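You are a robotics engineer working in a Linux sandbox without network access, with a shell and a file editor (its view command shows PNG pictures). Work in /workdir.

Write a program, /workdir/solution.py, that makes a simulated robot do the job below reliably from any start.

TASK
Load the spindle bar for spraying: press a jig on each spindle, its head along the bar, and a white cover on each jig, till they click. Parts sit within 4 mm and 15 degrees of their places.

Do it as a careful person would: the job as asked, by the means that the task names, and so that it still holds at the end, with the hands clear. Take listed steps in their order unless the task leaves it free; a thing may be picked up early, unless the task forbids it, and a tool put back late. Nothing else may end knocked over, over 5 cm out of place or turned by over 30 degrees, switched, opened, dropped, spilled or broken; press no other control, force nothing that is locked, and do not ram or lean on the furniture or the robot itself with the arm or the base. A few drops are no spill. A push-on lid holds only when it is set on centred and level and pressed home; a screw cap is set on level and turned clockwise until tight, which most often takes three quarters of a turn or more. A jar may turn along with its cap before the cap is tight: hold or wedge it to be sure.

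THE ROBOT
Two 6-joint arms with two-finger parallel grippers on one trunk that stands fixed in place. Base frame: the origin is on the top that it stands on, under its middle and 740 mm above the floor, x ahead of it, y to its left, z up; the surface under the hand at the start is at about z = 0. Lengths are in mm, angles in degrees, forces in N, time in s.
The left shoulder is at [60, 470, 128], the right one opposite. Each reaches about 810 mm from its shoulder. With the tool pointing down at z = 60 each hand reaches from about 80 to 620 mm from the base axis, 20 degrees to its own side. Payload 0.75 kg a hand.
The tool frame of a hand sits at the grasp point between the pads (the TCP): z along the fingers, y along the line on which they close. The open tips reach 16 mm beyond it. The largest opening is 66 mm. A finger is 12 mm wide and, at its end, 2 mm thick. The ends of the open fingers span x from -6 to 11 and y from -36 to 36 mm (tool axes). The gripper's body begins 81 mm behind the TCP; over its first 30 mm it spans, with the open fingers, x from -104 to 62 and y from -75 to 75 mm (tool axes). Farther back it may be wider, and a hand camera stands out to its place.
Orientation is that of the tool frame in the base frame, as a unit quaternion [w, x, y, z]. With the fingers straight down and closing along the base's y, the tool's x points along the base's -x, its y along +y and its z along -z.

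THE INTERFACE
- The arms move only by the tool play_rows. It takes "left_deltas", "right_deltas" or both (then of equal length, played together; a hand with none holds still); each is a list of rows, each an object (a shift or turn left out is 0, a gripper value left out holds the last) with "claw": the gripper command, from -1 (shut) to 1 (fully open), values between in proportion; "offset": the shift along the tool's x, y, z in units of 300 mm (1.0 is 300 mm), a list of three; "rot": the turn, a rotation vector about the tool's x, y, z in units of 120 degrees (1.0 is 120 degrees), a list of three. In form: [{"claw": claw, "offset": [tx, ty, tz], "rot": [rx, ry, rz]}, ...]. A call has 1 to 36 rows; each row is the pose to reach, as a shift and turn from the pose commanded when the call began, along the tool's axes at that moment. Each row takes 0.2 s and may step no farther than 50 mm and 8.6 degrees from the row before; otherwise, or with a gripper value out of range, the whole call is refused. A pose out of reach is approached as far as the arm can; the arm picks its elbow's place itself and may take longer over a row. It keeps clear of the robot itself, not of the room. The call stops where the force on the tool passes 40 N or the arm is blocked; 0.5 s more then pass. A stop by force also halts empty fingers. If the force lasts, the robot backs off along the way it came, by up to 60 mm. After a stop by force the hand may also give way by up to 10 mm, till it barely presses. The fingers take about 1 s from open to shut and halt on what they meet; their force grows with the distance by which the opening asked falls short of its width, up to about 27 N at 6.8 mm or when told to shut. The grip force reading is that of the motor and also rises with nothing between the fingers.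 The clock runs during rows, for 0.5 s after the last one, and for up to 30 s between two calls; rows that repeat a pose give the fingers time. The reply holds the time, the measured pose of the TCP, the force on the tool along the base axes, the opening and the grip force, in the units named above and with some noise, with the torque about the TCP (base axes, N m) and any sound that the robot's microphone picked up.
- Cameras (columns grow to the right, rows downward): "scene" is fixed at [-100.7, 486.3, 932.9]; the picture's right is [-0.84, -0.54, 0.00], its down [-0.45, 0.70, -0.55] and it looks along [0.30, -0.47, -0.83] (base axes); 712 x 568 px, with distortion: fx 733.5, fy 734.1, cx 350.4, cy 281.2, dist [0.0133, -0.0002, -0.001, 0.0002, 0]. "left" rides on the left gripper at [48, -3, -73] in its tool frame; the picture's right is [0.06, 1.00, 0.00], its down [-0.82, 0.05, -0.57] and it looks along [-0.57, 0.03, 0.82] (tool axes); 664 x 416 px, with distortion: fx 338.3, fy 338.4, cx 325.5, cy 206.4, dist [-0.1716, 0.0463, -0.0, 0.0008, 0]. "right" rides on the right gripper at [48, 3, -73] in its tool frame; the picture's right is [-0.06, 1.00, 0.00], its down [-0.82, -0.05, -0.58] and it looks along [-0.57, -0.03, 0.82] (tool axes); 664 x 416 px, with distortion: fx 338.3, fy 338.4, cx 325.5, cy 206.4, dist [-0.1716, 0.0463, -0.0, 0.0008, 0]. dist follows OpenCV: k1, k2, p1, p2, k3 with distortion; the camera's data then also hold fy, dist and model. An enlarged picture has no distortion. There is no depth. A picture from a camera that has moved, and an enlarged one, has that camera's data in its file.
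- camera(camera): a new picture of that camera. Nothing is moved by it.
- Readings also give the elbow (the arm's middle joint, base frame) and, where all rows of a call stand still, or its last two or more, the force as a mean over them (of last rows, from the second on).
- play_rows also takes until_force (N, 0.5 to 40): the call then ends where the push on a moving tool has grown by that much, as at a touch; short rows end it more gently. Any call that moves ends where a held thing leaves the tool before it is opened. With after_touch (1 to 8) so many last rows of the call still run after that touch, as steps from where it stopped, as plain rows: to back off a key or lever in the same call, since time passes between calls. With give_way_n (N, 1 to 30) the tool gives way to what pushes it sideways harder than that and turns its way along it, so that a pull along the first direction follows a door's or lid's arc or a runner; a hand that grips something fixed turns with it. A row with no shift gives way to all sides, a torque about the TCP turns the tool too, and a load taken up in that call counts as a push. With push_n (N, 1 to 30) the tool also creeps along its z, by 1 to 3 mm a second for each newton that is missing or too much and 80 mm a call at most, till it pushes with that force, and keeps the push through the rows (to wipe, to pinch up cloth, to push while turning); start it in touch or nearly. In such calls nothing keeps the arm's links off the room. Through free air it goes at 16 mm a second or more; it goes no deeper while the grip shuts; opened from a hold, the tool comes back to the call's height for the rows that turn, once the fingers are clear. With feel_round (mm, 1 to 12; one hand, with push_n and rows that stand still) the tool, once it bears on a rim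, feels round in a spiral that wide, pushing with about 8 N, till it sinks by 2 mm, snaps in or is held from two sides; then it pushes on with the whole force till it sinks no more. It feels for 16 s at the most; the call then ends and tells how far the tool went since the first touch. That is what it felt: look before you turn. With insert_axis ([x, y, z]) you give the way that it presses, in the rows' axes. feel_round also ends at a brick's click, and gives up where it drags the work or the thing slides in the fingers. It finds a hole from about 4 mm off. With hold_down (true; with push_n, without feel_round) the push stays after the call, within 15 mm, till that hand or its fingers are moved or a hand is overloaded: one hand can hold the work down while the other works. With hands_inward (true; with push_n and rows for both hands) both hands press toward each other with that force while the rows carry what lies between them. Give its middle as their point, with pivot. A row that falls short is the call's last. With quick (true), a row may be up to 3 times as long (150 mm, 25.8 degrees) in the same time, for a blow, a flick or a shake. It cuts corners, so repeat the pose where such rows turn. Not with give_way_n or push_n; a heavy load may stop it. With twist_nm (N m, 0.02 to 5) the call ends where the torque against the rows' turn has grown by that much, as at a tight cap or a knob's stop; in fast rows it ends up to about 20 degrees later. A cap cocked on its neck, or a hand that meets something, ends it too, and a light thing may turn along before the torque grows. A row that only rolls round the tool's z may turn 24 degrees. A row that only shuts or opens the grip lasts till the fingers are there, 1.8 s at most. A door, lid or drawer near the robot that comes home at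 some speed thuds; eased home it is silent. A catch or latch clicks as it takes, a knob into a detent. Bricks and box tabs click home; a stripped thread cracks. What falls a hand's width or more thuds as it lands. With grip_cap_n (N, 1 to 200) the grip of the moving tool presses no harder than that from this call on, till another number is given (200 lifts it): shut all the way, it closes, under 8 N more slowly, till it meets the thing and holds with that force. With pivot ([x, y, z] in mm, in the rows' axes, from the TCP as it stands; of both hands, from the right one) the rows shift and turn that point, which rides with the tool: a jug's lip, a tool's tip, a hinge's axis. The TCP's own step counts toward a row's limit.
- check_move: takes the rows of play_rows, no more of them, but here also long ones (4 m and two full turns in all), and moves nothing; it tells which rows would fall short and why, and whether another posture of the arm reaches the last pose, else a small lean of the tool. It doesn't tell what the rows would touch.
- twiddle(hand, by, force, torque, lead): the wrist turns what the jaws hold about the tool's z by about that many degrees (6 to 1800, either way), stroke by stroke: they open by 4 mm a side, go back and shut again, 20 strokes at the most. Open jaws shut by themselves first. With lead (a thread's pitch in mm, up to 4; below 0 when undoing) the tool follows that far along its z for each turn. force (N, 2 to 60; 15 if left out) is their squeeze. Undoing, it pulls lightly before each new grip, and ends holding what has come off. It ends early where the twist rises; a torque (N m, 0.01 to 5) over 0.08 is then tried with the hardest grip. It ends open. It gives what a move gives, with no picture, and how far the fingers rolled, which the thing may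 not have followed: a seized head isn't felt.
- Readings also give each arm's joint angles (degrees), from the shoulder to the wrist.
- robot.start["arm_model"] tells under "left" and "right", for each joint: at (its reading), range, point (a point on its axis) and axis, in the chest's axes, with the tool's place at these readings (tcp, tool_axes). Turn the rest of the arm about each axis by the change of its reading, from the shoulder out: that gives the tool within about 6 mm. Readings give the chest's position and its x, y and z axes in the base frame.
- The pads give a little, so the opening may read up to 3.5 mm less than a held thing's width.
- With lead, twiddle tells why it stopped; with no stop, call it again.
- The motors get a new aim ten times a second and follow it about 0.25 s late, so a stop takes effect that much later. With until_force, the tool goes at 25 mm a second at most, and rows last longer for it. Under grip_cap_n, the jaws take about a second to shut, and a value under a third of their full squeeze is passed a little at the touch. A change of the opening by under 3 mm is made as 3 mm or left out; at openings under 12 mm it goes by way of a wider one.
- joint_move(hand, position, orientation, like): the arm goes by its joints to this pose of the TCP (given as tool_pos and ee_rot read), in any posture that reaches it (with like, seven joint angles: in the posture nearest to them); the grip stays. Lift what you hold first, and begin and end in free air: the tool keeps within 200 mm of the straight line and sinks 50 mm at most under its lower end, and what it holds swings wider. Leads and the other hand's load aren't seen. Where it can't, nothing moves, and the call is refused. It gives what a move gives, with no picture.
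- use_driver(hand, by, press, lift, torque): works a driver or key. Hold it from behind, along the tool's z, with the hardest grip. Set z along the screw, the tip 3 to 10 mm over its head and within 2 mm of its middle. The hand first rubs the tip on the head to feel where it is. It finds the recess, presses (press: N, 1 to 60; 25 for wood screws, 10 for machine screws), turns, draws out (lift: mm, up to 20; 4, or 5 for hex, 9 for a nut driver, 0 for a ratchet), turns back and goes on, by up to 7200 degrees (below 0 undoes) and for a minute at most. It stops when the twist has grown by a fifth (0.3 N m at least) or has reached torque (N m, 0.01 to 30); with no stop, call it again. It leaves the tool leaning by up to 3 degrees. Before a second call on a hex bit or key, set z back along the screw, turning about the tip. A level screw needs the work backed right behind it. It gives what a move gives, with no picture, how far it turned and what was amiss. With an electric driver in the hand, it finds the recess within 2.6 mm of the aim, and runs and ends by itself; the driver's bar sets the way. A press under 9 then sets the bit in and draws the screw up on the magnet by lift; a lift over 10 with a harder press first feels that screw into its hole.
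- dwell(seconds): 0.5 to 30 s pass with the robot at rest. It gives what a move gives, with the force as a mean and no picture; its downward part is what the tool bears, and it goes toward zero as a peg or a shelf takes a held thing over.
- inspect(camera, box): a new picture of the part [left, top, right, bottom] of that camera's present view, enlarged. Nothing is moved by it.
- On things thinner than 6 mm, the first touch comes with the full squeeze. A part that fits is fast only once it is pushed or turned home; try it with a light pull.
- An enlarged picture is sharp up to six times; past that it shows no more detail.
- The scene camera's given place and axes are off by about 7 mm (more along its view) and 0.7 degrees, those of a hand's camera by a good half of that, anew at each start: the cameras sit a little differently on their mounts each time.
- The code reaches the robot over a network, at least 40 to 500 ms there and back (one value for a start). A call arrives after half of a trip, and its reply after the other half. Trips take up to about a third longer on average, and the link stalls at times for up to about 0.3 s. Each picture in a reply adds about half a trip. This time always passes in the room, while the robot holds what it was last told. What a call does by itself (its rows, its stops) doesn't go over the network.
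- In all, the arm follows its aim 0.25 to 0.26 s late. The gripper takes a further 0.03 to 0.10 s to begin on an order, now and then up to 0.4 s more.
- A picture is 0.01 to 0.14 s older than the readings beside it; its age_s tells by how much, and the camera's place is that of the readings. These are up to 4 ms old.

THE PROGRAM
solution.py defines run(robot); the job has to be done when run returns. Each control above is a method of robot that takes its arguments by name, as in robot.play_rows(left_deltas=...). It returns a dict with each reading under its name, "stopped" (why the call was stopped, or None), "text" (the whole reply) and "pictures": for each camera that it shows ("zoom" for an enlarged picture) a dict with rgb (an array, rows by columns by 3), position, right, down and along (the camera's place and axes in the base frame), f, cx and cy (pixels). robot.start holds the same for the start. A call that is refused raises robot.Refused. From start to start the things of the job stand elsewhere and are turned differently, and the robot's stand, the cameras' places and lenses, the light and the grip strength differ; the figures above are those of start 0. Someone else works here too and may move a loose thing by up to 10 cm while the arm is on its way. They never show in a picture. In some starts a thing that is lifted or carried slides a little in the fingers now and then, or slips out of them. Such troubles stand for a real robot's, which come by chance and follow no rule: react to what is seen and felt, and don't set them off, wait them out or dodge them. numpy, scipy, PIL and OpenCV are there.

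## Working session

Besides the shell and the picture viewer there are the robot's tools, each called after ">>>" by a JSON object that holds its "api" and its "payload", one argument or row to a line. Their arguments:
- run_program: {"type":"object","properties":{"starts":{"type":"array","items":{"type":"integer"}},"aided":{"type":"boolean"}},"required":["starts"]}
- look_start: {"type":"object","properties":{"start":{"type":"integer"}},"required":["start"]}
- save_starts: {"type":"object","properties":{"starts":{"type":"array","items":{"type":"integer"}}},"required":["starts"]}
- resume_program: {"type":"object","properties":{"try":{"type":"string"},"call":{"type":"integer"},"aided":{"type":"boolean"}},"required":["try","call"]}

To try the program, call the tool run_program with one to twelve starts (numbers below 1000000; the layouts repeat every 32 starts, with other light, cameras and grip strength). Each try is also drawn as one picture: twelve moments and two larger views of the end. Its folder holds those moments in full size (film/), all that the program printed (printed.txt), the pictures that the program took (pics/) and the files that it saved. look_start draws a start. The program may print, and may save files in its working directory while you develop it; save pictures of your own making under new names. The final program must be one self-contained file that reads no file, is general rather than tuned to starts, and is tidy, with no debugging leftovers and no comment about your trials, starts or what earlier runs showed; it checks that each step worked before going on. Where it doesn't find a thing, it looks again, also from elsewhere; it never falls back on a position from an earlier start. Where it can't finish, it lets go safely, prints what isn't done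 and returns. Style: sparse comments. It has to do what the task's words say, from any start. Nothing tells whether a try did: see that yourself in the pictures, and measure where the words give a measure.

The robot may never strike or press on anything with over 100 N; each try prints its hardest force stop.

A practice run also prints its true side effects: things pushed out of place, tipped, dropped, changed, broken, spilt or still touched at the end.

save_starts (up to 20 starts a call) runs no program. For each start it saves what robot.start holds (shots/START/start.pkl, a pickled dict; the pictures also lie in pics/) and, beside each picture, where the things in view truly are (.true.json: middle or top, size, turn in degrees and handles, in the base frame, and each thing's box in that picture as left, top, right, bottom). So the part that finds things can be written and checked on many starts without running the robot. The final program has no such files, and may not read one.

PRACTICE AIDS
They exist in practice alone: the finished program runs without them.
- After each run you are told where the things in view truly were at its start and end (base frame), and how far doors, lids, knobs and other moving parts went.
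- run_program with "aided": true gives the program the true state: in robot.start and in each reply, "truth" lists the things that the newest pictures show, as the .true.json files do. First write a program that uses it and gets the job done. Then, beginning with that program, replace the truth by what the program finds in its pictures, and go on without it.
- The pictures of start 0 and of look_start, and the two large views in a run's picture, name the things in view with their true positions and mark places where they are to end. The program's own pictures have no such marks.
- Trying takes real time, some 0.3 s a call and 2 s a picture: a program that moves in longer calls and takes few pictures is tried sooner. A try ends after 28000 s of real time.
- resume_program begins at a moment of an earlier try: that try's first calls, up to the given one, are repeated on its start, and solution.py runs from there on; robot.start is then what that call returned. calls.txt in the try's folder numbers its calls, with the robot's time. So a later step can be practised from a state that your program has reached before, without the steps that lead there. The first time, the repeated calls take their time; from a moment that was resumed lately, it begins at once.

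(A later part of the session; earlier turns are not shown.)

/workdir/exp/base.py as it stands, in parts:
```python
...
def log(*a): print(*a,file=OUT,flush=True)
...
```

```bash
cd /workdir; cat > lg.sh <<'EOF'
#!/bin/bash
# lg.sh RUN START pattern-to-drop
cut -c1-${W:-175} runs/$(printf %03d $1)_start$2/log.txt | grep -v -E "^   F|^  spindle|${3:-zzzz}"
EOF
chmod +x lg.sh; ./lg.sh 19 1 'in hand|target|above|^   in|pushed|   down|snap|grasp| seat True' | head -120
```

```text
SURVEY 26 j[364, 332, 9]0.66 j[152, 1, 9]0.66 j[360, 165, 15]0.65 j[429, 311, 19]0.63 j[253, 415, 9]0.63 j[292, 408, 9]0.53 c[380, 52, 12]0.88 c[208, 187, 12]0.87 c[298, -291,
MOVE right jig [151.9   0.6   9. ] 0 2.2 tip[ 0 -2 31] a[ 0.  -0.9 -0.5] x[ 0.   0.5 -0.9] 24.0 92.3
 examine 2 [ 0.2 -0.4 -0.4 -0.3  0.2 -0.1] [ 0.1 -0.6  0.1 -0.7  0.  -0.4] 0.82
SKIP PUSH
 seat False [-0.6 -1.1  1.7 -0.4  0.  -1.1] 0.85
[5]PRESS right jig 0 tip[  0   0 100] a[-0.  0. -1.] x[0. 1. 0.]
[6]MOVE left jig [360.1 165.3  15.2] 4 1.1 tip[-2  6 23] a[-0.2  0.9 -0.5] x[ 0.1 -0.4 -0.9] 24.0 50.3
 examine 2 [ 1.1 -1.   0.5 -0.7 -0.7  0.5] [-0.  -0.1  0.1 -0.4  0.  -0.1] 0.7
[12]MOVE left jig [428.9 310.9  19. ] 5 5.2 tip[ 0 -2 25] a[ 0.  -0.8 -0.6] x[ 0.   0.6 -0.8] 24.0 224.6
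 examine 2 [-0.5  1.   0.8  0.5 -0.   0.1] [-0.1 -0.9 -0.2 -0.9 -0.2  0.2] 0.79
  leave [0.3 0.3 0.9] 1.9
[18]MOVE left jig [364.4 332.2   9. ] (array([243.3, 105. ]), array([0. , 1. , 0.1])) 8.2 tip[ 0 -5 26] a[ 0. -1.  0.] x[ 0.  0. -1.] 24.0 269.8
 examine 2 [-0.3  0.6  0.1  0.   0.3  0. ] [-0.  -0.4  0.5  0.3 -0.1  0.2] 0.7
  leave [0.  0.4 0.9] 1.3
[22] down [-0.  -0.4 -0.   0.4  0.3  0. ] [-0.2 -0.3  5.3] 1.8 0.3
MOVE right jig [200.1  80.    9. ] 1 1.2 tip[ 0 -2 25] a[ 0.  -0.9 -0.5] x[ 0.   0.5 -0.9] 24.0 187.7
 examine 2 [-0.7 -0.7  0.4 -0.1  0.1 -0.1] [-0.1 -0.5 -0.1 -0.7  0.2  0. ] 0.85
[28]MOVE left cover [379.7  51.8  12.1] (array([352.1,  67.8]), array([-0.,  1.,  0.])) 14.5 tip[ 0 12 -1] a[ 0. -1. -0.] x[ 0.1 -0.   1. ] 12.0 314.1
 examine 2 [ 0.4  1.1  0.4  0.1  0.2 -0. ] [ 0.1 -0.7 -0.4 -0.7 -0.4  0.8] 0.92
[29][30]  drag [-0.5 -0.4  6.3] [-1.9  2.6 13.2]
  drag [-3.9 -5.4  6.2] [ 1.1 -5.8  2. ]
  drag [0.4 0.5 1.9] [ 1.3 -0.8 -2.1]
MOVE left cover [352.   67.8  12.1] (array([200.,  80.]), array([0. , 0.4, 0.9])) 9.9 tip[ 0 -1 -1] a[ 0.  -0.9 -0.3] x[ 1.  0. -0.] 44.5 399.6
 examine 2 [-10.4 -13.1  -2.9   0.5   4.4  -0.7] [ 0.3 -0.2  0.4 -0.  -1.  -0.2] 0.03
[31][32]TROUBLE Lost a cover isn't where it was
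SURVEY 25 j10.69 j00.67 j40.63 j50.65 j[253, 415, 9]0.62 j[292, 408, 9]0.43 c[208, 187, 12]0.88 c[375, 53, 12]0.87 c[298, -291, 12]0.79 c[227, -299, 12]0.79 c[323, -162, 19]0.
MOVE left cover [375.2  52.6  12.1] (array([323.4,  22.6]), array([-0.,  1.,  0.])) 15.8 tip[ 0 12 -1] a[ 0. -1. -0.] x[ 0.1 -0.   1. ] 12.0 460.0
 examine 2 [ 0.5  0.7  0.5  0.3  0.1 -0.1] [ 0.2 -0.2 -0.1 -0.7 -0.1  0. ] 0.86
[33][34]  drag [ 0.5 -0.1  6.3] [-1.9  2.8 16. ]
  drag [ 1.3 -0.3  4.8] [ 3.4 -4.3  0. ]
  drag [ 0.9 -0.2  1.8] [ 0.5 -0.6 -2.4]
MOVE left jig [252.7 415.2   9. ] 3 9.1 tip[ 0 -2 25] a[ 0.  -0.9 -0.5] x[ 0.   0.5 -0.9] 24.0 547.8
 examine 2 [-0.3 -0.7 -0.4 -0.5  0.2  0.2] [-0.1 -1.   0.  -1.3 -0.2  0.1] 0.79
  leave [-0.  -0.4  0.9] 37.3
[40]MOVE left jig [291.5 408.    9. ] 2 4.4 tip[ 0 -1 25] a[ 0.  -0.7 -0.7] x[ 0.   0.7 -0.7] 24.0 587.4
 examine 2 [-0.3 -0.5  0.2  0.2  0.3  0.1] [-0.1 -0.2 -0.2 -1.2 -0.2 -0.1] 0.77
[46]MOVE right cover [ 238.7 -161.9   19.4] 0 5.3 tip[ 0  0 -2] a[ 0.  0. -1.] x[-1.  0. -0.] 36.2 499.8
 examine 2 [-0.3 -0.2 -0.5  0.2 -0.5  0.2] [-0.5  0.2  1.3 -0.9  0.5 -0.2] 0.69
SKIP PUSH
 seat False [-1.   1.5  2.6  0.1  0.4 -0.1] 0.9
[52]PRESS right cover 0 tip[ 0  0 15] a[ 0. -0. -1.] x[-0. -1.  0.]
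[53]MOVE right cover [ 322.5 -161.8   19.2] 1 5.8 tip[1 0 0] a[ 0.3  0.  -1. ] x[1.  0.  0.3] 36.2 690.0
 examine 2 [ 0.9  0.  -1.3  0.7  0.5  0.6] [-0.5 -0.3  2.6 -0.1 -0.1 -0.2] 0.8
  leave [0. 0. 1.] 2.0
[59]MOVE left cover [208.1 187.2  12.1] (array([200., 200.]), array([ 0. , -0.4,  0.9])) 6.2 tip[ 0  1 -1] a[ 0.   0.9 -0.3] x[ 1. -0.  0.] 44.5 647.0
 examine 2 [-0.2 -0.7  0.7 -0.1 -0.4 -0.3] [ 0.1  0.8  0.  -0.   0.1  0. ] 0.94
[63] down [-0.1 -0.  -0.6  0.2  0.3 -0.1] [-0.4 -0.4  1.9] 2.1 0.4
MOVE left cover [200.  200.   15.7] 5 0.6 tip[ 0  0 -7] a[ 0.  0. -1.] x[-1.  0. -0.] 36.2 775.0
 examine 2 [0. 0. 0. 0. 0. 0.] [0. 0. 0. 0. 0. 0.] 0.0
[64][65]TROUBLE Lost a cover isn't where it was
SURVEY 26 j10.68 j00.72 j40.62 j50.62 j30.66 j20.65 c10.68 c00.72 c[376, 48, 14]0.89 c[298, -291, 12]0.83 c[227, -299, 12]0.80 c[242, 198, 12]0.79
MOVE right cover [ 298.3 -290.7   12.1] (array([120., -40.]), array([ 0. , -0.4,  0.9])) 7.2 tip[ 0  1 -1] a[ 0.   0.9 -0.3] x[-1.  0. -0.] 44.5 876.9
 examine 2 [ 0.1  0.4  0.2 -0.1 -0.1  0. ] [-0.1 -0.   0.1 -0.9 -0.   0. ] 0.97
[69] down [ 0.2  0.7 -0.1 -0.1 -0.1  0. ] [0.8 0.8 2.6] 2.4 0.6
MOVE left cover [120.  -40.   15.7] 5 0.6 tip[ 0  0 -7] a[ 0.  0. -1.] x[-1.  0. -0.] 36.2 833.0
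 examine 2 [ 0.   0.5  0.8  0.1  0.1 -0.4] [-0.6 -0.1  1.4 -0.6  1.9  0. ] 0.87
[75]MOVE right cover [ 226.6 -299.5   12.1] (array([120., -40.]), array([0. , 0.4, 0.9])) 7.2 tip[ 0 -1 -1] a[ 0.  -0.9 -0.3] x[ 1.  0. -0.] 44.5 940.8
 examine 2 [-0.6 -0.4  0.1  0.1 -0.2  0.2] [ 0.4  0.3  0.2  0.6  0.1 -0.2] 0.93
[79] down [-0.  -0.4  0.   0.  -0.   0. ] [ 0.2  1.5 -2.2] 2.6 -0.3
MOVE left cover [120.  -40.   15.7] 4 0.6 tip[ 0  0 -7] a[ 0.  0. -1.] x[1. 0. 0.] 36.2 997.8
 examine 2 [-0.9  0.2  0.4  0.1 -0.  -0.3] [ 0.  0. -0.  0. -0. -0.] 0.0
[80][81]TROUBLE Lost a cover isn't where it was
SURVEY 26 j10.68 j00.74 j40.62 j50.68 j30.61 j20.68 c10.68 c00.74 c50.68 c[376, 47, 14]0.86 c[242, 199, 12]0.80 c[104, 56, 16]0.76
MOVE left cover [103.7  55.6  15.7] 4 0.7 tip[ 0  0 -7] a[ 0.  0. -1.] x[1. 0. 0.] 36.2 1113.1
 examine 2 [-0.4  0.4  0.5  0.1 -0.1  0.2] [ 0.7 -0.   1.4  0.1 -1.9  0. ] 0.88
[87]MOVE left cover [242.2 198.5  12.1] (array([200., 280.]), array([0. , 0.4, 0.9])) 11.0 tip[ 0 -1 -1] a[ 0.  -0.9 -0.3] x[-1. -0. -0.] 44.5 1217.6
 examine 2 [ 0.1  0.4  0.4 -0.  -0.  -0.2] [-0.  -0.6 -0.  -0.7 -0.1  0.1] 0.92
[91] down [ 0.2  0.8 -0.3 -0.1  0.2 -0.2] [-0.1 -1.5  3.9] 2.5 -0.6
MOVE left cover [200.  280.   15.7] 3 1.0 tip[ 0  0 -7] a[ 0.  0. -1.] x[1. 0. 0.] 36.2 1251.7
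 examine 2 [-0.6  1.9  0.4 -0.1 -0.1 -1.1] [ 0.8  0.1  1.4  0.6 -1.9  0. ] 0.9
[97]MOVE left cover [376.4  47.3  14.1] (array([324.6,  17.3]), array([-0. ,  0.9, -0.3])) 44.2 tip[ 0 15 -8] a[ 0.  -0.8  0.6] x[0.1 0.6 0.8] 12.0 1287.9
 examine 2 [ 0.7 -1.2  0.5  1.8 -0.  -0. ] [ 0.2 -0.  -0.1  0.4 -0.1 -0.1] 0.92
[98][99]  drag [-1.8 -0.6  7.5] [-4.9  3.3 14.6]
  drag [ 0.4  0.1 -1.1] [-1.6  5.2  0.2]
  drag [-0.2 -0.5  1.8] [ 0.1 -0.8 -3.8]
MOVE left cover [324.5  17.3  14.1] (array([264.6,  17.3]), array([-0. ,  0.9, -0.4])) 46.0 tip[ -4  12 -13] a[ 0.  -0.9  0.4] x[-0.9 -0.2 -0.4] 12.0 1308.3
 examine 2 [ -0.    0.1  -0.  -21.7   0.    0.4] [-0.  0. -0. -0.  0. -0.] 0.0
[100][101]TROUBLE Lost a cover isn't where it was
SURVEY 26 j10.67 j00.74 j40.71 j50.71 j30.72 j20.66 c10.67 c00.74 c50.71 c30.72 c40.71 c[372, 47, 12]0.85
MOVE left cover [372.1  47.3  12.1] (array([320.3,  17.3]), array([-0.,  1.,  0.])) 19.7 tip[ 1 13  4] a[ 0.  -0.9  0.3] x[0.1 0.3 0.9] 12.0 1372.9
 examine 2 [ 0.5 -0.1  0.4 -0.3  0.1 -0.1] [ 0.2  0.1 -0.1 -1.2  0.1  0.4] 0.92
[102][103]  drag [ 0.8 -0.9  7.3] [-4.2  5.7 10.3]
  drag [ 0.2  0.5 -0.7] [-0.7  5.8  0.5]
  drag [-0.2 -0.  -0.7] [ 1.4 -0.9 -3.3]
MOVE left cover [320.1  17.3  12.1] (array([240.,  40.]), array([0., 1., 0.])) 40.6 tip[ 0 -8  0] a[ 0. -1. -0.] x[ 1.  0. -0.] 41.0 1457.3
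 examine 2 [ 0.6  2.3  0.8  1.5  1.9 -0.3] [-0.   0.3 -0.6  0.  -0.2 -0.2] 0.07
[104][105]TROUBLE Lost a cover isn't where it was
SURVEY 26 j10.69 j00.70 j40.64 j50.74 j30.66 j20.68 c10.69 c00.70 c50.74 c30.66 c40.64 c[389, 43, 16]0.72
MOVE left cover [389.2  43.   15.7] (array([329.2,  43. ]), array([ 0.,  0., -1.])) 17.2 tip[  0   1 -17] a[0.  0.3 0.9] x[-0.  -0.9  0.3] 12.0 1512.8
 examine 2 [ 0.   0.6 -0.7 -7.4 -0.4  0.4] [-0.2  0.3  0.4 -0.9 -0.   0.1] 0.88
[106][107]  drag [-0.6  0.1 -0.3] [ 0.6 -0.1  2. ]
  drag [-0.2 -1.1  0.3] [ 2.9 -4.9 -1.7]
  drag [-0.3  0.4 -0.8] [ 0.5 -1.8 -3.2]
MOVE left cover [329.2  43.   15.6] (array([200.,  40.]), array([ 0. ,  0.8, -0.6])) 42.2 tip[0 0 5] a[0. 0. 1.] x[-1.  0.  0.] 36.2 1595.3
 examine 2 [ 5.7 -6.7  8.8  8.3  1.  -8.1] [-0.   0.   0.   1.  -0.1 -0.1] 0.08
[108][109]TROUBLE Lost a cover isn't where it was
SURVEY 26 j10.68 j00.76 j40.69 j50.75 j30.72 j20.67 c10.68 c00.76 c50.75 c30.72 c40.69 c[382, 43, 16]0.78
MOVE left cover [382.   43.3  16.2] (array([200.,  40.]), array([ 0. ,  0.8, -0.6])) 39.4 tip[0 0 0] a[0. 0. 1.] x[-1.  0.  0.] 36.2 1662.6
 examine 2 [-0.2  1.  -1.6 -2.8 -2.9 -0.5] [ 0.   0.3 -0.5 -1.2 -1.4 -0. ] 0.84
[113] down [ 0.2 -0.4 -0.5  0.1 -0.1 -0.1] [ 0.5 -0.9  2. ] 1.5 2.3
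MOVE left cover [199.9  40.1  12.1] (array([200.,  80.]), array([0. , 0.4, 0.9])) 10.7 tip[ 0 -1 -1] a[ 0.  -0.9 -0.3] x[ 1.  0. -0.] 44.5 1757.5
 examine 2 [ 0.  -0.3 11.9 -0.   2.8 -0.2] [ 0.  -0.4  0.  -0.9  1.  -3.2] 0.75
[114][115]MOVE left cover [210.2  34.1  11.5] (array([200.,  80.]), array([0. , 0.4, 0.9])) 10.8 tip[ 0 -1 -1] a[ 0.  -0.9 -0.3] x[ 1.  0. -0.] 44.5 1766.8
 examine 2 [ 0.1 -0.6 -0.5  0.8 -0.7  3.2] [-0.5 -0.2 -0.   0.1  1.1 -4.3] 0.77
[119] down [-0.3 -0.2  0.   0.1 -0.  -0. ] [-1.4 -1.1  1.7] 2.6 -0.2
MOVE left cover [200.   80.   15.7] 2 1.7 tip[ 3  0 -4] a[ 0.5  0.  -0.9] x[0.9 0.  0.5] 36.2 1806.2
 examine 2 [   2.2   -2.2   11.6 -179.8    1.2    0.3] [ 0.4  0.3  0.4 -0.8 -1.6 -1.5] 0.31
[120][121]TROUBLE Lost a cover isn't where it was
SURVEY 26 j10.66 j00.71 j40.67 j50.70 j30.68 j20.68 c10.66 c00.71 c50.70 c30.68 c40.67 c[214, 75, 16]0.83
MOVE left cover [214.   74.7  16.5] (array([200.,  40.]), array([ 0. , -0.8, -0.6])) 39.4 tip[0 0 0] a[0. 0. 1.] x[1. 0. 0.] 36.2 1875.2
 examine 2 [-0.7 -1.2 -1.   1.8  2.6 -0.2] [ 0.1 -0.2 -1.1  0.8  2.1  0.1] 0.82
[125] down [ 0.8  1.1 -0.7  0.1  0.1 -0.5] [-0.6 -0.9  4.7] 0.2 -0.4
MOVE left cover [199.9  40.1  12.1] (array([120.,  80.]), array([ 0. , -0.4,  0.9])) 11.3 tip[ 0  1 -1] a[ 0.   0.9 -0.3] x[ 1. -0.  0.] 44.5 1964.5
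 examine 2 [  0.5  -1.7   6.  -22.2  -3.   -1.4] [ 0.1  0.3  0.2 -0.4  0.   0.4] 0.89
[126][127]MOVE left cover [204.7  36.5  13.5] (array([232.6,  20.4]), array([ 0. , -0.9, -0.4])) 45.8 tip[  0 -12 -13] a[-0.   0.9  0.4] x[-0.5 -0.3  0.8] 12.0 1979.9
 examine 2 [-0.3  0.1 -0.6  0.4 -0.1  0.8] [ 0.   0.2 -0.2  0.1 -0.1  0.4] 0.88
[128][129]  drag [-0.3  0.6  6.3] [-2.5  4.5 17.2]
  drag [ 7.6 -2.   7.5] [0.9 2.1 7.8]
  drag [-0.8 -0.6  0.7] [ 0.8 -0.6 -2.6]
MOVE left cover [232.5  20.5  13.5] (array([240.6,   6.6]), array([-0. , -0.9, -0.4])) 48.7 tip[ -2 -12 -13] a[0.  0.9 0.4] x[-0.5 -0.3  0.8] 12.0 2003.9
```

```bash
cd /workdir && ls && wc -l src/*.py && cat src/a_geom.py src/b_shapes.py
```

```text
build.py
cache
cal0.pkl
cal2.pkl
dev
exp
lg.sh
meas.py
mont.py
old
pickviews.py
pics
runs
sh.py
shots
solution.py
src
start0
t.py
v
  141 src/a_geom.py
  161 src/b_shapes.py
  150 src/c_view.py
  272 src/d_fit.py
  208 src/e_scene.py
  237 src/f_arm.py
  321 src/g_plan.py
  363 src/h_job.py
 1853 total
"""Loads the spindle bar: six jigs onto the spindles, then six covers onto the jigs.

Lengths are in mm, angles in degrees, poses are 4x4 matrices in the base frame.
"""
import contextlib
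import functools
import itertools

import cv2
import numpy as np
from scipy import ndimage
from scipy.spatial import cKDTree
from scipy.spatial.transform import Rotation

inv = np.linalg.inv
norm = np.linalg.norm
UP = np.array([0.0, 0.0, 1.0])
SIDES = ("left", "right")


# ---------------------------------------------------------------- geometry

def rot(vector):
    return cv2.Rodrigues(np.radians(np.asarray(vector, float)))[0]


def rotvec(R):
    return np.degrees(Rotation.from_matrix(R).as_rotvec())


def spin(axis, angle):
    """Rotation matrices about the coordinate axis 0, 1 or 2; angle may be an array."""
    angle = np.radians(np.asarray(angle, float))
    i, j = (axis + 1) % 3, (axis + 2) % 3
    R = np.zeros(angle.shape + (3, 3))
    R[..., axis, axis] = 1
    R[..., i, i] = R[..., j, j] = np.cos(angle)
    R[..., j, i] = np.sin(angle)
    R[..., i, j] = -R[..., j, i]
    return R


def pose(R=np.eye(3), p=(0, 0, 0)):
    R, p = np.asarray(R, float), np.asarray(p, float)
    T = np.zeros(np.broadcast_shapes(R.shape[:-2], p.shape[:-1]) + (4, 4))
    T[..., :3, :3], T[..., :3, 3], T[..., 3, 3] = R, p, 1
    return T


def shift(*p):
    return pose(p=np.ravel(p))


def raised(T, by):
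    return shift(0, 0, by) @ T


def apply(T, points):
    return np.asarray(points, float) @ np.swapaxes(T[..., :3, :3], -1, -2) + (
        T[..., None, :3, 3] if np.ndim(points) > 1 else T[..., :3, 3])


def unit(v):
    v = np.asarray(v, float)
    return v / np.maximum(norm(v, axis=-1, keepdims=True), 1e-12)


def angle_between(a, b):
    return np.degrees(np.arccos(np.clip(np.sum(unit(a) * unit(b), -1), -1, 1)))


def gap(A, B):
    """Distance and angle between two poses."""
    cos = (np.sum(A[..., :3, :3] * B[..., :3, :3], (-1, -2)) - 1) / 2
    return norm(A[..., :3, 3] - B[..., :3, 3], axis=-1), np.degrees(np.arccos(np.clip(cos, -1, 1)))


def blend(A, B, fractions):
    t = np.asarray(fractions, float)[:, None]
    turn = Rotation.from_rotvec(t * np.radians(rotvec(A[:3, :3].T @ B[:3, :3]))).as_matrix()
    return pose(A[:3, :3] @ turn, A[:3, 3] + t * (B[:3, 3] - A[:3, 3]))


def grid(*axes):
    return np.stack(np.meshgrid(*axes, indexing="ij"), -1).reshape(-1, len(axes)).astype(float)


def cheapest(costs, extra, patience):
    """The index with the least sum of costs and extra(*index), which is slow and never negative."""
    best, least = None, np.inf
    for flat in np.argsort(costs, axis=None)[:patience]:
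        index = np.unravel_index(flat, costs.shape)
        if costs[index] >= least - 0.2:
            break
        total = costs[index] + extra(*index)
        if total < least:
            best, least = index, total
    return best, least


# ---------------------------------------------------------------- kinematics

SHOULDER = {"left": np.array([60.0, 470.0, 128.0]), "right": np.array([60.0, -470.0, 128.0])}
UPPER_ARM, UPPER_BEND, FOREARM, HAND = 305.85, 11.227, 300.0, 199.744
LIMITS = np.array([[-150, 150], [-90, 66], [12, 165], [-160, 160], [14, 120], [-166, 166]], float)
WRIST_TO_TOOL = np.array([[0.0, 0, 1], [0, 1, 0], [-1, 0, 0]])


def forward(side, q):
    """Tool pose, elbow and wrist point for joint angles q (..., 6)."""
    q = np.asarray(q, float)
    swing = spin(2, q[..., 0])
    elbow = SHOULDER[side] + UPPER_ARM * (swing @ spin(1, q[..., 1] + UPPER_BEND))[..., 2]
    R = swing @ spin(1, q[..., 1] + q[..., 2] - 90)
    wrist = elbow + FOREARM * R[..., 0]
    R = R @ spin(0, q[..., 3]) @ spin(1, q[..., 4]) @ spin(0, q[..., 5])
    return pose(R @ WRIST_TO_TOOL, wrist + HAND * R[..., 0]), elbow, wrist


def inverse(side, T):
    """Joint angles (elbow up, wrist bent down) for tool poses; NaN where out of reach."""
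    w = T[..., :3, 3] - HAND * T[..., :3, 2] - SHOULDER[side]
    d = norm(w, axis=-1)
    d = np.where((d > 100) & (d < UPPER_ARM + FOREARM - 0.5), d, np.nan)
    lift = np.degrees(np.arccos((UPPER_ARM ** 2 + d * d - FOREARM ** 2) / (2 * UPPER_ARM * d)))
    knee = np.degrees(np.arccos((UPPER_ARM ** 2 + FOREARM ** 2 - d * d) / (2 * UPPER_ARM * FOREARM)))
    q1 = np.degrees(np.arctan2(w[..., 1], w[..., 0]))
    q2 = np.degrees(np.arctan2(np.hypot(w[..., 0], w[..., 1]), w[..., 2])) - lift - UPPER_BEND
    q3 = 180 - knee + UPPER_BEND
    M = np.swapaxes(spin(2, q1) @ spin(1, q2 + q3 - 90), -1, -2) @ T[..., :3, :3] @ WRIST_TO_TOOL.T
    q4 = np.degrees(np.arctan2(M[..., 1, 0], -M[..., 2, 0]))
    q5 = np.degrees(np.arccos(np.clip(M[..., 0, 0], -1, 1)))
    q6 = np.degrees(np.arctan2(M[..., 0, 1], M[..., 0, 2]))
    return np.stack([q1, q2, q3, q4, q5, q6], -1)


def room(q, limits=LIMITS):
    """How far these joint angles are from the limits; below 0 where out of reach."""
    return np.nan_to_num(np.minimum(q - limits[:, 0], limits[:, 1] - q).min(-1), nan=-99.0)



# ---------------------------------------------------------------- shapes

def refine(sheet, step):
    """Subdivides a grid of vertices (m, n, k) until no edge is longer than step."""
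    for _ in range(2):
        counts = np.ceil(norm(np.diff(sheet[..., :3], axis=0), axis=-1).max(1) / step).clip(1).astype(int)
        strips = [np.linspace(a, b, n, endpoint=False) for a, b, n in zip(sheet, sheet[1:], counts)]
        sheet = np.concatenate(strips + [sheet[-1:]]).swapaxes(0, 1)
    return sheet


def thin_out(points, cell):
    """Indices of one point per cell."""
    key = np.floor(points / cell).astype(np.int64) @ [1 << 40, 1 << 20, 1]
    return np.unique(key, return_index=True)[1]


def lathe(profile, x=0.0, y=0.0, segments=16):
    a = np.linspace(0, 2 * np.pi, segments + 1)
    return np.array([np.c_[x + r * np.cos(a), y + r * np.sin(a), np.full(len(a), z)] for r, z in profile])


def plate(x, y, z):
    return grid(x, y, [z]).reshape(2, 2, 3)


def box_sides(x, y, z):
    ring = [(x[0], y[0]), (x[1], y[0]), (x[1], y[1]), (x[0], y[1]), (x[0], y[0])]
    return np.array([[(*corner, height) for corner in ring] for height in z], float)


def arch(x, half, top, rise, feet, power=2.4):
    """U-shaped section at x, from the foot at -y over the top to the foot at +y."""
    a = np.linspace(np.pi, 0, 13)
    y = half * np.sign(np.cos(a)) * np.abs(np.cos(a)) ** (2 / power)
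    z = top - rise + rise * np.abs(np.sin(a)) ** (2 / power)
    return np.c_[np.full(15, x), np.r_[-half, y, half], np.r_[feet[0], z, feet[1]]]


class Shape:
    """A body made of sheets: its possible outline edges, surface points and distance field."""

    def __init__(self, outlined, plain=(), step=2.5, field=True):
        edges = [self.edges_of(refine(sheet, step)) for sheet in outlined]
        self.edge_at, self.edge_along, self.side_a, self.side_b = np.concatenate(edges, 1)
        fine = np.vstack([refine(s, step * 0.28).reshape(-1, 3) for s in [*outlined, *plain]])
        self.points = fine[thin_out(fine, step)]
        self.low, self.high = fine.min(0), fine.max(0)
        self.centre = (self.low + self.high) / 2
        self.radius = norm(self.points - self.centre, axis=1).max()
        self.field = None
        if field:
            self.corner = self.low - 16
            empty = np.ones(np.ceil(self.high - self.low + 33).astype(int), bool)
            empty[tuple(np.rint(fine - self.corner).astype(int).T)] = False
            self.field = ndimage.distance_transform_edt(empty).astype(np.float32)

    @staticmethod
    def edges_of(sheet):
        found = []
        for s in (sheet, sheet.swapaxes(0, 1)):
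            at, along = (s[:, 1:] + s[:, :-1]) / 2, np.diff(s, axis=1)
            across = np.diff(at, axis=0)
            if np.allclose(s[0], s[-1]):
                sides = across, -np.roll(across, 1, 0)
                at, along = at[:-1], along[:-1]
            else:
                sides = np.concatenate([across, -across[-1:]]), np.concatenate([across[:1], -across])
            found.append(np.reshape([at, along, *sides], (4, -1, 3)))
        return np.concatenate(found, 1)

    def distance(self, points):
        """Distance from the surface, good up to 16 mm."""
        index = np.rint(points - self.corner).astype(np.int32)
        return self.field[tuple(np.clip(index[..., k], 0, self.field.shape[k] - 1) for k in range(3))]

    def displacement(self, A, B):
        """How far apart two poses put any of its points."""
        return norm(apply(A, self.points) - apply(B, self.points), axis=1).max()

    def hides(self, points, directions):
        """Whether rays from these points run into the body."""
        steps = np.arange(0, 1.4 * self.radius, 1.1, dtype=np.float32)[:, None, None]
        return (self.distance(points.astype(np.float32) + steps * directions.astype(np.float32)) < 0.5).any(0)


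def jig_shape():
    """Origin at the socket's mouth, z up the stem, x along the head, the long wall at +y."""
    socket = lathe([(3.8, 0), (6, 0), (6, 36), (6.3, 36.6), (6.3, 39.6), (3.5, 41.6)])
    neck = np.array([box_sides((-w, w), y, [z])[0] for z, w, y in
                     [(41, 5, (-2.6, 3.2)), (55, 5.3, (2.7, 6.8)), (64, 6.3, (5.9, 9.1)), (68, 7.6, (7.2, 9.7))]])
    sections = [(8, 100, 78, 68), (26, 100, 78, 68), (30, 99.6, 79, 69.5), (33, 96.5, 80, 70)]
    heads = [np.array([arch(sign * x, 9.8, top, top - 90, feet) for x, top, *feet in sections]) for sign in (-1, 1)]
    bridge = grid([-8, 8], [9.8], [68, 91]).reshape(2, 2, 3)
    ribs = [grid([x], [-8.5, 8.5], [79, 85]).reshape(2, 2, 3) for x in (-9, 9)]
    return Shape([socket, neck, *heads, bridge], ribs)


def cover_shape():
    """Origin in the middle, x along the cover, z toward its crown."""
    half = [(19.5, 12.1, 15.5, -13), (26.5, 12.1, 15.5, -15.8), (29, 12.1, 15.5, -15.8),
            (33.1, 11.1, 15.2, -15.4), (35.1, 10.5, 12.5, -13.4), (36.1, 9.9, 10.8, -11.1)]
    sections = [(-x, *rest) for x, *rest in half[::-1]] + half
    return Shape([np.array([arch(x, w, top, top - 3.3, (foot, foot), 3.0) for x, w, top, foot in sections])])


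JIG, COVER = jig_shape(), cover_shape()
JIG.name, COVER.name = "jig", "cover"

# The bar, rack and tray have x along their length and the origin on the table.
PINS = 90.0 * (np.arange(6) - 2.5)
BAR_TOP, SEAT_HEIGHT, PIN_TOP = 16.0, 36.0, 68.0
COVER_HEIGHT = 88.0     # of a seated cover's middle over its jig's origin
PIN = [(6.5, 16), (6.5, 19), (5, 19), (5, SEAT_HEIGHT), (3.1, SEAT_HEIGHT), (3.1, 64), (1.5, PIN_TOP)]
BAR = Shape([plate((-275, 275), (-25, 25), BAR_TOP)] + [lathe(PIN, x) for x in PINS],
            [box_sides((-275, 275), (-25, 25), (0, BAR_TOP))], step=3.5, field=False)
SPINDLE = Shape([lathe(PIN)], field=False)
HOLES = 44.0 * (np.arange(6) - 2.5)
RACK = Shape([plate((-135, 135), (-20, 20), 30)],
             [box_sides((-135, 135), (-20, 20), (0, 30)), plate((-152, 152), (-20, 20), 5)], step=3.5, field=False)
TRAY = Shape([plate((-88.5, 88.5), (-66.5, 66.5), 15)],
             [box_sides((-88.5, 88.5), (-66.5, 66.5), (0, 15))], step=4, field=False)
# The leaflet is a tent; its origin is the middle of its front foot, and it faces +y.
LEAFLET = Shape([np.array([[(x, 0, 0), (x, -96, 265)] for x in (-210, 210)], float)],
                [np.array([[(x, -193, 0), (x, -96, 265)] for x in (-210, 210)], float)], step=7, field=False)

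# Sections of a finger in tool axes: z, x from and to, y from and to (outward from the pad).
FINGER = np.array([(-73, -21, 21, 5, 26), (-58, -21, 21, 5, 26), (-50, -28, 28, 4.5, 26), (-42, -27, 27, 4, 24.5),
                   (-35, -24, 21.5, 3.4, 22), (-20, -17.5, 16.5, 2.3, 17), (0, -10, 12.5, 1, 9), (16, -3.5, 8.5, 0, 2)])
FINGER_TIP = np.array([2.5, 0.0, 16.0])
HAND_BOXES = np.array([((-18, -76, -99), (28, 76, -73)), ((18, -14, -96), (64, 14, -69)),
                       ((-108, -23, -139), (-40, 23, -95)), ((-43, -22, -135), (15, 22, -85)),
                       ((-44, -44, -240), (44, 44, -132))], float)


def finger_corners(opening, sign, grow=0.0):
    return np.array([[(x, sign * (opening / 2 + y), z + grow) for x in (x0 - grow, x1 + grow) for y in (y0 - grow, y1 + grow)]
                     for z, x0, x1, y0, y1 in FINGER])


def hand_corners(opening):
    boxes = [grid(*box.T) for box in HAND_BOXES]
    return np.vstack([finger_corners(opening, sign).reshape(-1, 3) for sign in (-1, 1)] + boxes)


def box_distance(outside):
    """Signed distance from the overshoots along three axes."""
    return np.sqrt(sum(np.maximum(d, 0) ** 2 for d in outside)) + np.minimum(np.maximum.reduce(outside), 0)


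def finger_distance(points, opening):
    x, y, z = points[..., 0], np.abs(points[..., 1]) - opening / 2, points[..., 2]
    x0, x1, y0, y1 = (np.interp(z, FINGER[:, 0], FINGER[:, k]) for k in range(1, 5))
    return box_distance([0.93 * np.maximum(x0 - x, x - x1), np.maximum(y0 - y, 0.93 * (y - y1)), np.maximum(z - 16, -73 - z)])


def body_distance(points):
    return np.minimum.reduce([box_distance([np.maximum(low[k] - points[..., k], points[..., k] - high[k]) for k in range(3)])
                              for low, high in HAND_BOXES])
```

```bash
cd /workdir && cat src/f_arm.py
```

```text
# ---------------------------------------------------------------- arms

MIRROR = np.array([-1, 1, 1, -1, 1, -1])
PARK = np.array([0.0, -30, 100, 0, 100, 0])
# Postures of the left arm from which its camera sees the table from many sides.
SURVEY = np.array([[-12, -28, 116, -8, 90, 56], [-6, -4, 90, -2, 100, 80], [2, 10, 68, -14, 116, 144], [-8, -24, 114, -26, 60, 146],
                   [-70, -2, 104, 56, 34, 120], [-48, 20, 66, -4, 50, 112], [-22, 0, 94, -50, 96, 0], [-74, 34, 42, 40, 90, -96],
                   [-72, -22, 106, -20, 72, -66], [-72, -30, 128, 2, 72, -58], [-70, -28, 124, 0, 66, -116],
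                   [-28, -6, 106, -64, 60, -76]], float)
# The joints have friction and are soft: the command must lead them, turning backward and forward, and more under a load.
LEADS = np.array([[-0.12, -0.15, 0, -0.2, -0.18, -0.2], [0.08, -0.2, 0, 0.2, 0.25, 0.15]])
LIFT_LEADS = np.array([[0, 0, 0], [1.75, 2.25, 1], [-3.3, 2.3, 1], [0, 0, 0], [0, 0, 0], [0, 0, 0]])     # per metre of reach
GIVE = np.array([0.2, 0.2, 0.2, 0.7, 0.7, 0.7])     # per N m
WIDE, NARROW = 12.0, 7.0        # by how much the fingers open beyond a part
STANDOFF, LIFT = 45.0, 50.0
WAYS_UP = np.vstack([UP] + [spin(2, range(0, 360, 45)) @ spin(1, tilt) @ UP for tilt in (25, 50, 75)])


class Trouble(Exception):
    """A step didn't work."""


class NoWay(Trouble):
    """A move wasn't begun."""


class Arm:
    """One arm. Joint angles are as the robot reads them; tool poses are the corrected ones."""

    def __init__(self, robot, side, scene):
        self.robot, self.side, self.scene = robot, side, scene
        self.held = None        # (part, its pose in the hand)
        self.model = Model(side, robot.start)
        self.heard = set()
        self.take(robot.start)
        self.command, self.anchored = self.q, False
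        self.leads = LEADS.copy()

    def take(self, reply):
        w, *xyz = reply[self.side + "_ee_rot"]
        self.q = inverse(self.side, pose(Rotation.from_quat([*xyz, w]).as_matrix(), reply[self.side + "_tool_pos"]))
        self.opening = float(reply[self.side + "_opening"])
        self.force = np.array(reply[self.side + "_force"])
        self.reply = reply
        heard = [line for line in reply.get("text", "").splitlines() if line.startswith("heard")]
        self.heard |= {sound for line in heard for sound in ("snap", "click", "pop", "thud") if sound in line}
        if heard or reply.get('stopped'): log('   !!', self.side, heard, reply.get('stopped'), reply['clock'])  #dev

    @property
    def tool(self):
        return self.model.tool(self.q)

    @property
    def clicked(self):
        return bool(self.heard & {"snap", "click"})

    @property
    def load(self):
        return self.held and (self.held[0].shape, self.held[1])

    def cloud(self):
        return self.scene.cloud(*(self.held or ())[:1])

    def lead(self, q, way):
        """By how much the command must lead joints that turn this way (-1 to 1)."""
        tool, elbow, wrist = forward(self.side, q)
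        reach = (np.array([elbow, wrist, tool[:3, 3]]) - SHOULDER[self.side]) @ spin(2, q[0])[:, 0] / 1000
        return (1 - way) / 2 * (self.leads[0] - LIFT_LEADS @ reach) + (1 + way) / 2 * self.leads[1]

    def anchor(self):
        """Makes the commanded pose a known one again."""
        command = self.q + self.lead(self.q, 0)
        T = forward(self.side, command)[0]
        *xyz, w = Rotation.from_matrix(T[:3, :3]).as_quat().tolist()
        with contextlib.suppress(self.robot.Refused):
            self.take(self.robot.joint_move(hand=self.side, position=T[:3, 3].tolist(), orientation=[w, *xyz]))
            self.command, self.anchored = command, True

    def play(self, path, opening=None, **options):
        """Plays joint angles as rows. Returns why it stopped, or None."""
        path = list(path)
        while path:
            back = inv(forward(self.side, self.command)[0])
            rows = []
            for q in path[:36]:
                step = back @ forward(self.side, q)[0]
                turn = rotvec(step[:3, :3])
                if rows and (norm(turn) > 115 or norm(step[:3, 3]) > 290):
                    break
                rows.append({"offset": (step[:3, 3] / 300).tolist(), "rot": (turn / 120).tolist()})
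                if opening is not None:
                    rows[-1]["claw"] = float(np.clip(opening / 33 - 1, -1, 1))
            try:
                self.take(self.robot.play_rows(**{self.side + "_deltas": rows}, **options))
            except self.robot.Refused as refusal:
                return str(refusal)
            self.command, path = path[len(rows) - 1], path[len(rows):]
            if self.reply["stopped"]:
                self.command, self.anchored = self.q, False
                return self.reply["stopped"]
        return None

    def steps(self, corners, shift_step=40, turn_step=7.5):
        """Rows along straight joint paths from the commanded angles through the corners."""
        path = [self.command]
        for q in corners:
            fine = np.linspace(path[-1], q, 21)
            poses = forward(self.side, fine)[0]
            moved, turned = gap(poses[1:], poses[:-1])
            count = 20 * max(moved.max() / shift_step, turned.max() / turn_step, np.abs(fine[1] - fine[0]).max() / (1.5 * turn_step))
            path += list(np.linspace(path[-1], q, int(count) + 2)[1:])
        return path[1:]

    def go(self, *corners, opening=None):
        if not self.anchored:
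            self.anchor()
        way = corners[-1] - ([self.q] + list(corners))[-2]
        last = corners[-1] + self.lead(corners[-1], np.clip(way, -1, 1))
        stopped = self.play(self.steps([*corners[:-1], last]) + [last], opening)
        if stopped:
            raise Trouble(stopped)

    def look(self):
        return View(self.robot.camera(camera=self.side)["pictures"][self.side], self.model, self.opening)

    def is_free(self, corners, cloud, opening, margin=12.0):
        """Whether the straight joint paths through the corners keep clear; near the ends it may be tighter."""
        counts = [int(np.abs(b - a) @ [0.7, 0.7, 0.6, 0.3, 0.3, 0.2] + 2) for a, b in zip(corners, corners[1:])]
        q = np.vstack([np.linspace(a, b, n) for a, b, n in zip(corners, corners[1:], counts)])
        poses = self.model.tool(q)
        held = self.load
        heights = table_clearance(poses, opening)
        if held:
            heights = np.minimum(heights, apply(poses @ held[1], held[0].points[::5])[..., 2].min(1))

        def spare(k):
            return min(heights[k], clearance(poses[k], opening, cloud, held))

        moved = np.r_[0, np.cumsum(np.abs(np.diff(q, axis=0)).max(1))]
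        needed = np.minimum(margin, np.minimum(spare(0) + moved, max(spare(-1), -1) + moved[-1] - moved) - 1)
        return room(q[1:]).min() > min(0, room(q[0])) and all(spare(k) >= needed[k] for k in np.argsort(heights))

    def route(self, start, goal, cloud, opening):
        """Corners of a free joint path, or None."""
        def lifted(q, by):
            return q - by * np.array([0, 1, 0.25, 0, 0, 0])

        options = [[]] + [[lifted(start, a)] * (a > 0) + [lifted(goal, b)] * (b > 0)
                          for a, b in sorted(itertools.product((0, 8, 18, 32), repeat=2), key=sum)[1:]]
        random = np.random.default_rng(0)
        for _ in range(60):
            ends = [lifted(q, random.uniform(0, 35)) + random.normal(0, [5, 0, 8, 8, 8, 10]) for q in (start, goal)]
            options.append([ends[0], (start + goal) / 2 * [1, 0, 0, 1, 0, 1] + PARK, ends[1]] if random.random() < 0.5 else ends)
        return next((via + [goal] for via in options if self.is_free([start, *via, goal], cloud, opening)), None)

    def travel(self, goal, opening=None):
        """Goes through free air to these joint angles."""
        cloud = self.cloud()
        cloud, widest = cloud[thin_out(cloud, 5)], max(self.opening, opening or 0)
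        corners = room(goal) > 0 and clearance(self.model.tool(goal), widest, cloud) > -2 and self.route(self.q, goal, cloud, widest)
        if not corners:
            raise NoWay("no free way")
        self.go(*corners, opening=opening)

    def park(self):
        if np.abs(self.q - PARK).max() > 5:
            self.travel(PARK)

    def glide(self, T, step=8.0, learn=True, **options):
        """Takes the tool straight to T. Returns why it stopped, or None."""
        moved, turned = gap(self.tool, T)
        count = max(2, int(max(moved / step, turned / 4)) + 1)
        path = self.model.solve(blend(self.tool, T, np.arange(1, count + 1) / count))
        if room(path).min() < -4:
            raise NoWay("out of reach")
        if not self.anchored:
            self.anchor()
        rows, reached, way = [self.command], self.q, np.zeros(6)
        for q in path:
            turning = np.abs(q - reached) > 0.08
            way = np.where(turning, np.sign(q - reached), way)
            rows.append(np.where(turning, q + self.lead(q, way), rows[-1]))
            reached = np.where(turning, q, reached)
        stopped = self.play(self.steps(rows[1:]), **options)
        if learn and not stopped:
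            self.leads += 0.4 * np.clip(path[-1] - self.q, -1, 1) * [way < 0, way > 0] - 0.05 * (self.leads - LEADS)
        return stopped

    def reach(self, T, **options):
        stopped = self.glide(T, **options)
        if stopped:
            raise Trouble(stopped)

    def settle(self, T, tolerance=1.0, tries=5, point=FINGER_TIP):
        """Corrects the command until this point of the tool rests where T has it."""
        for _ in range(tries):
            if norm(apply(self.tool, point) - apply(T, point)) < tolerance:
                break
            self.reach(T)

    def leave(self):
        """Takes the hand up, or back if it is empty, by the way on which it catches least on anything."""
        T, cloud = self.tool, self.cloud()
        cloud = cloud[norm(cloud - apply(T, [0, 0, -60]), axis=1) < 220]
        before = distances(T, self.opening, cloud, self.load)
        cloud, before = cloud[before < LIFT + 5], np.minimum(before[before < LIFT + 5], 5)
        ways = np.vstack([WAYS_UP, -T[:3, 2]])
        goals = pose(p=LIFT * ways) @ T

        def catching(k):
            return sum((before - distances(step, self.opening, cloud, self.load)).max(initial=0) ** 2
                       for step in blend(T, goals[k], np.arange(1, 11) / 10))

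        costs = np.where(room(self.model.solve(goals)) > -2, 8 * (1 - ways @ ways[0 if self.held else -1]), np.inf)
        index, cost = cheapest(costs, catching, len(ways))
        if index is None:
            raise NoWay("no way out")
        if cost > 0.3: log('  leave', ways[index].round(2), round(cost, 1))  #dev
        self.reach(goals[index], learn=False)

    def back_out(self):
        """Goes from among things into free air; empty fingers open first."""
        if not self.held and self.opening < 60:
            self.grip(self.opening + WIDE)
        if apply(self.tool, FINGER_TIP)[2] < 190:
            self.leave()

    def grip(self, opening):
        self.play([self.command] * 2, opening)

    def lead_for(self, force, point):
        """By how much the command must lead the joints to exert this force at a point."""
        local = apply(inv(self.tool), point)
        levers = (apply(self.model.tool(self.q + 0.01 * np.eye(6)), local) - point) / np.radians(0.01) / 1000
        return GIVE * (levers @ force)
```

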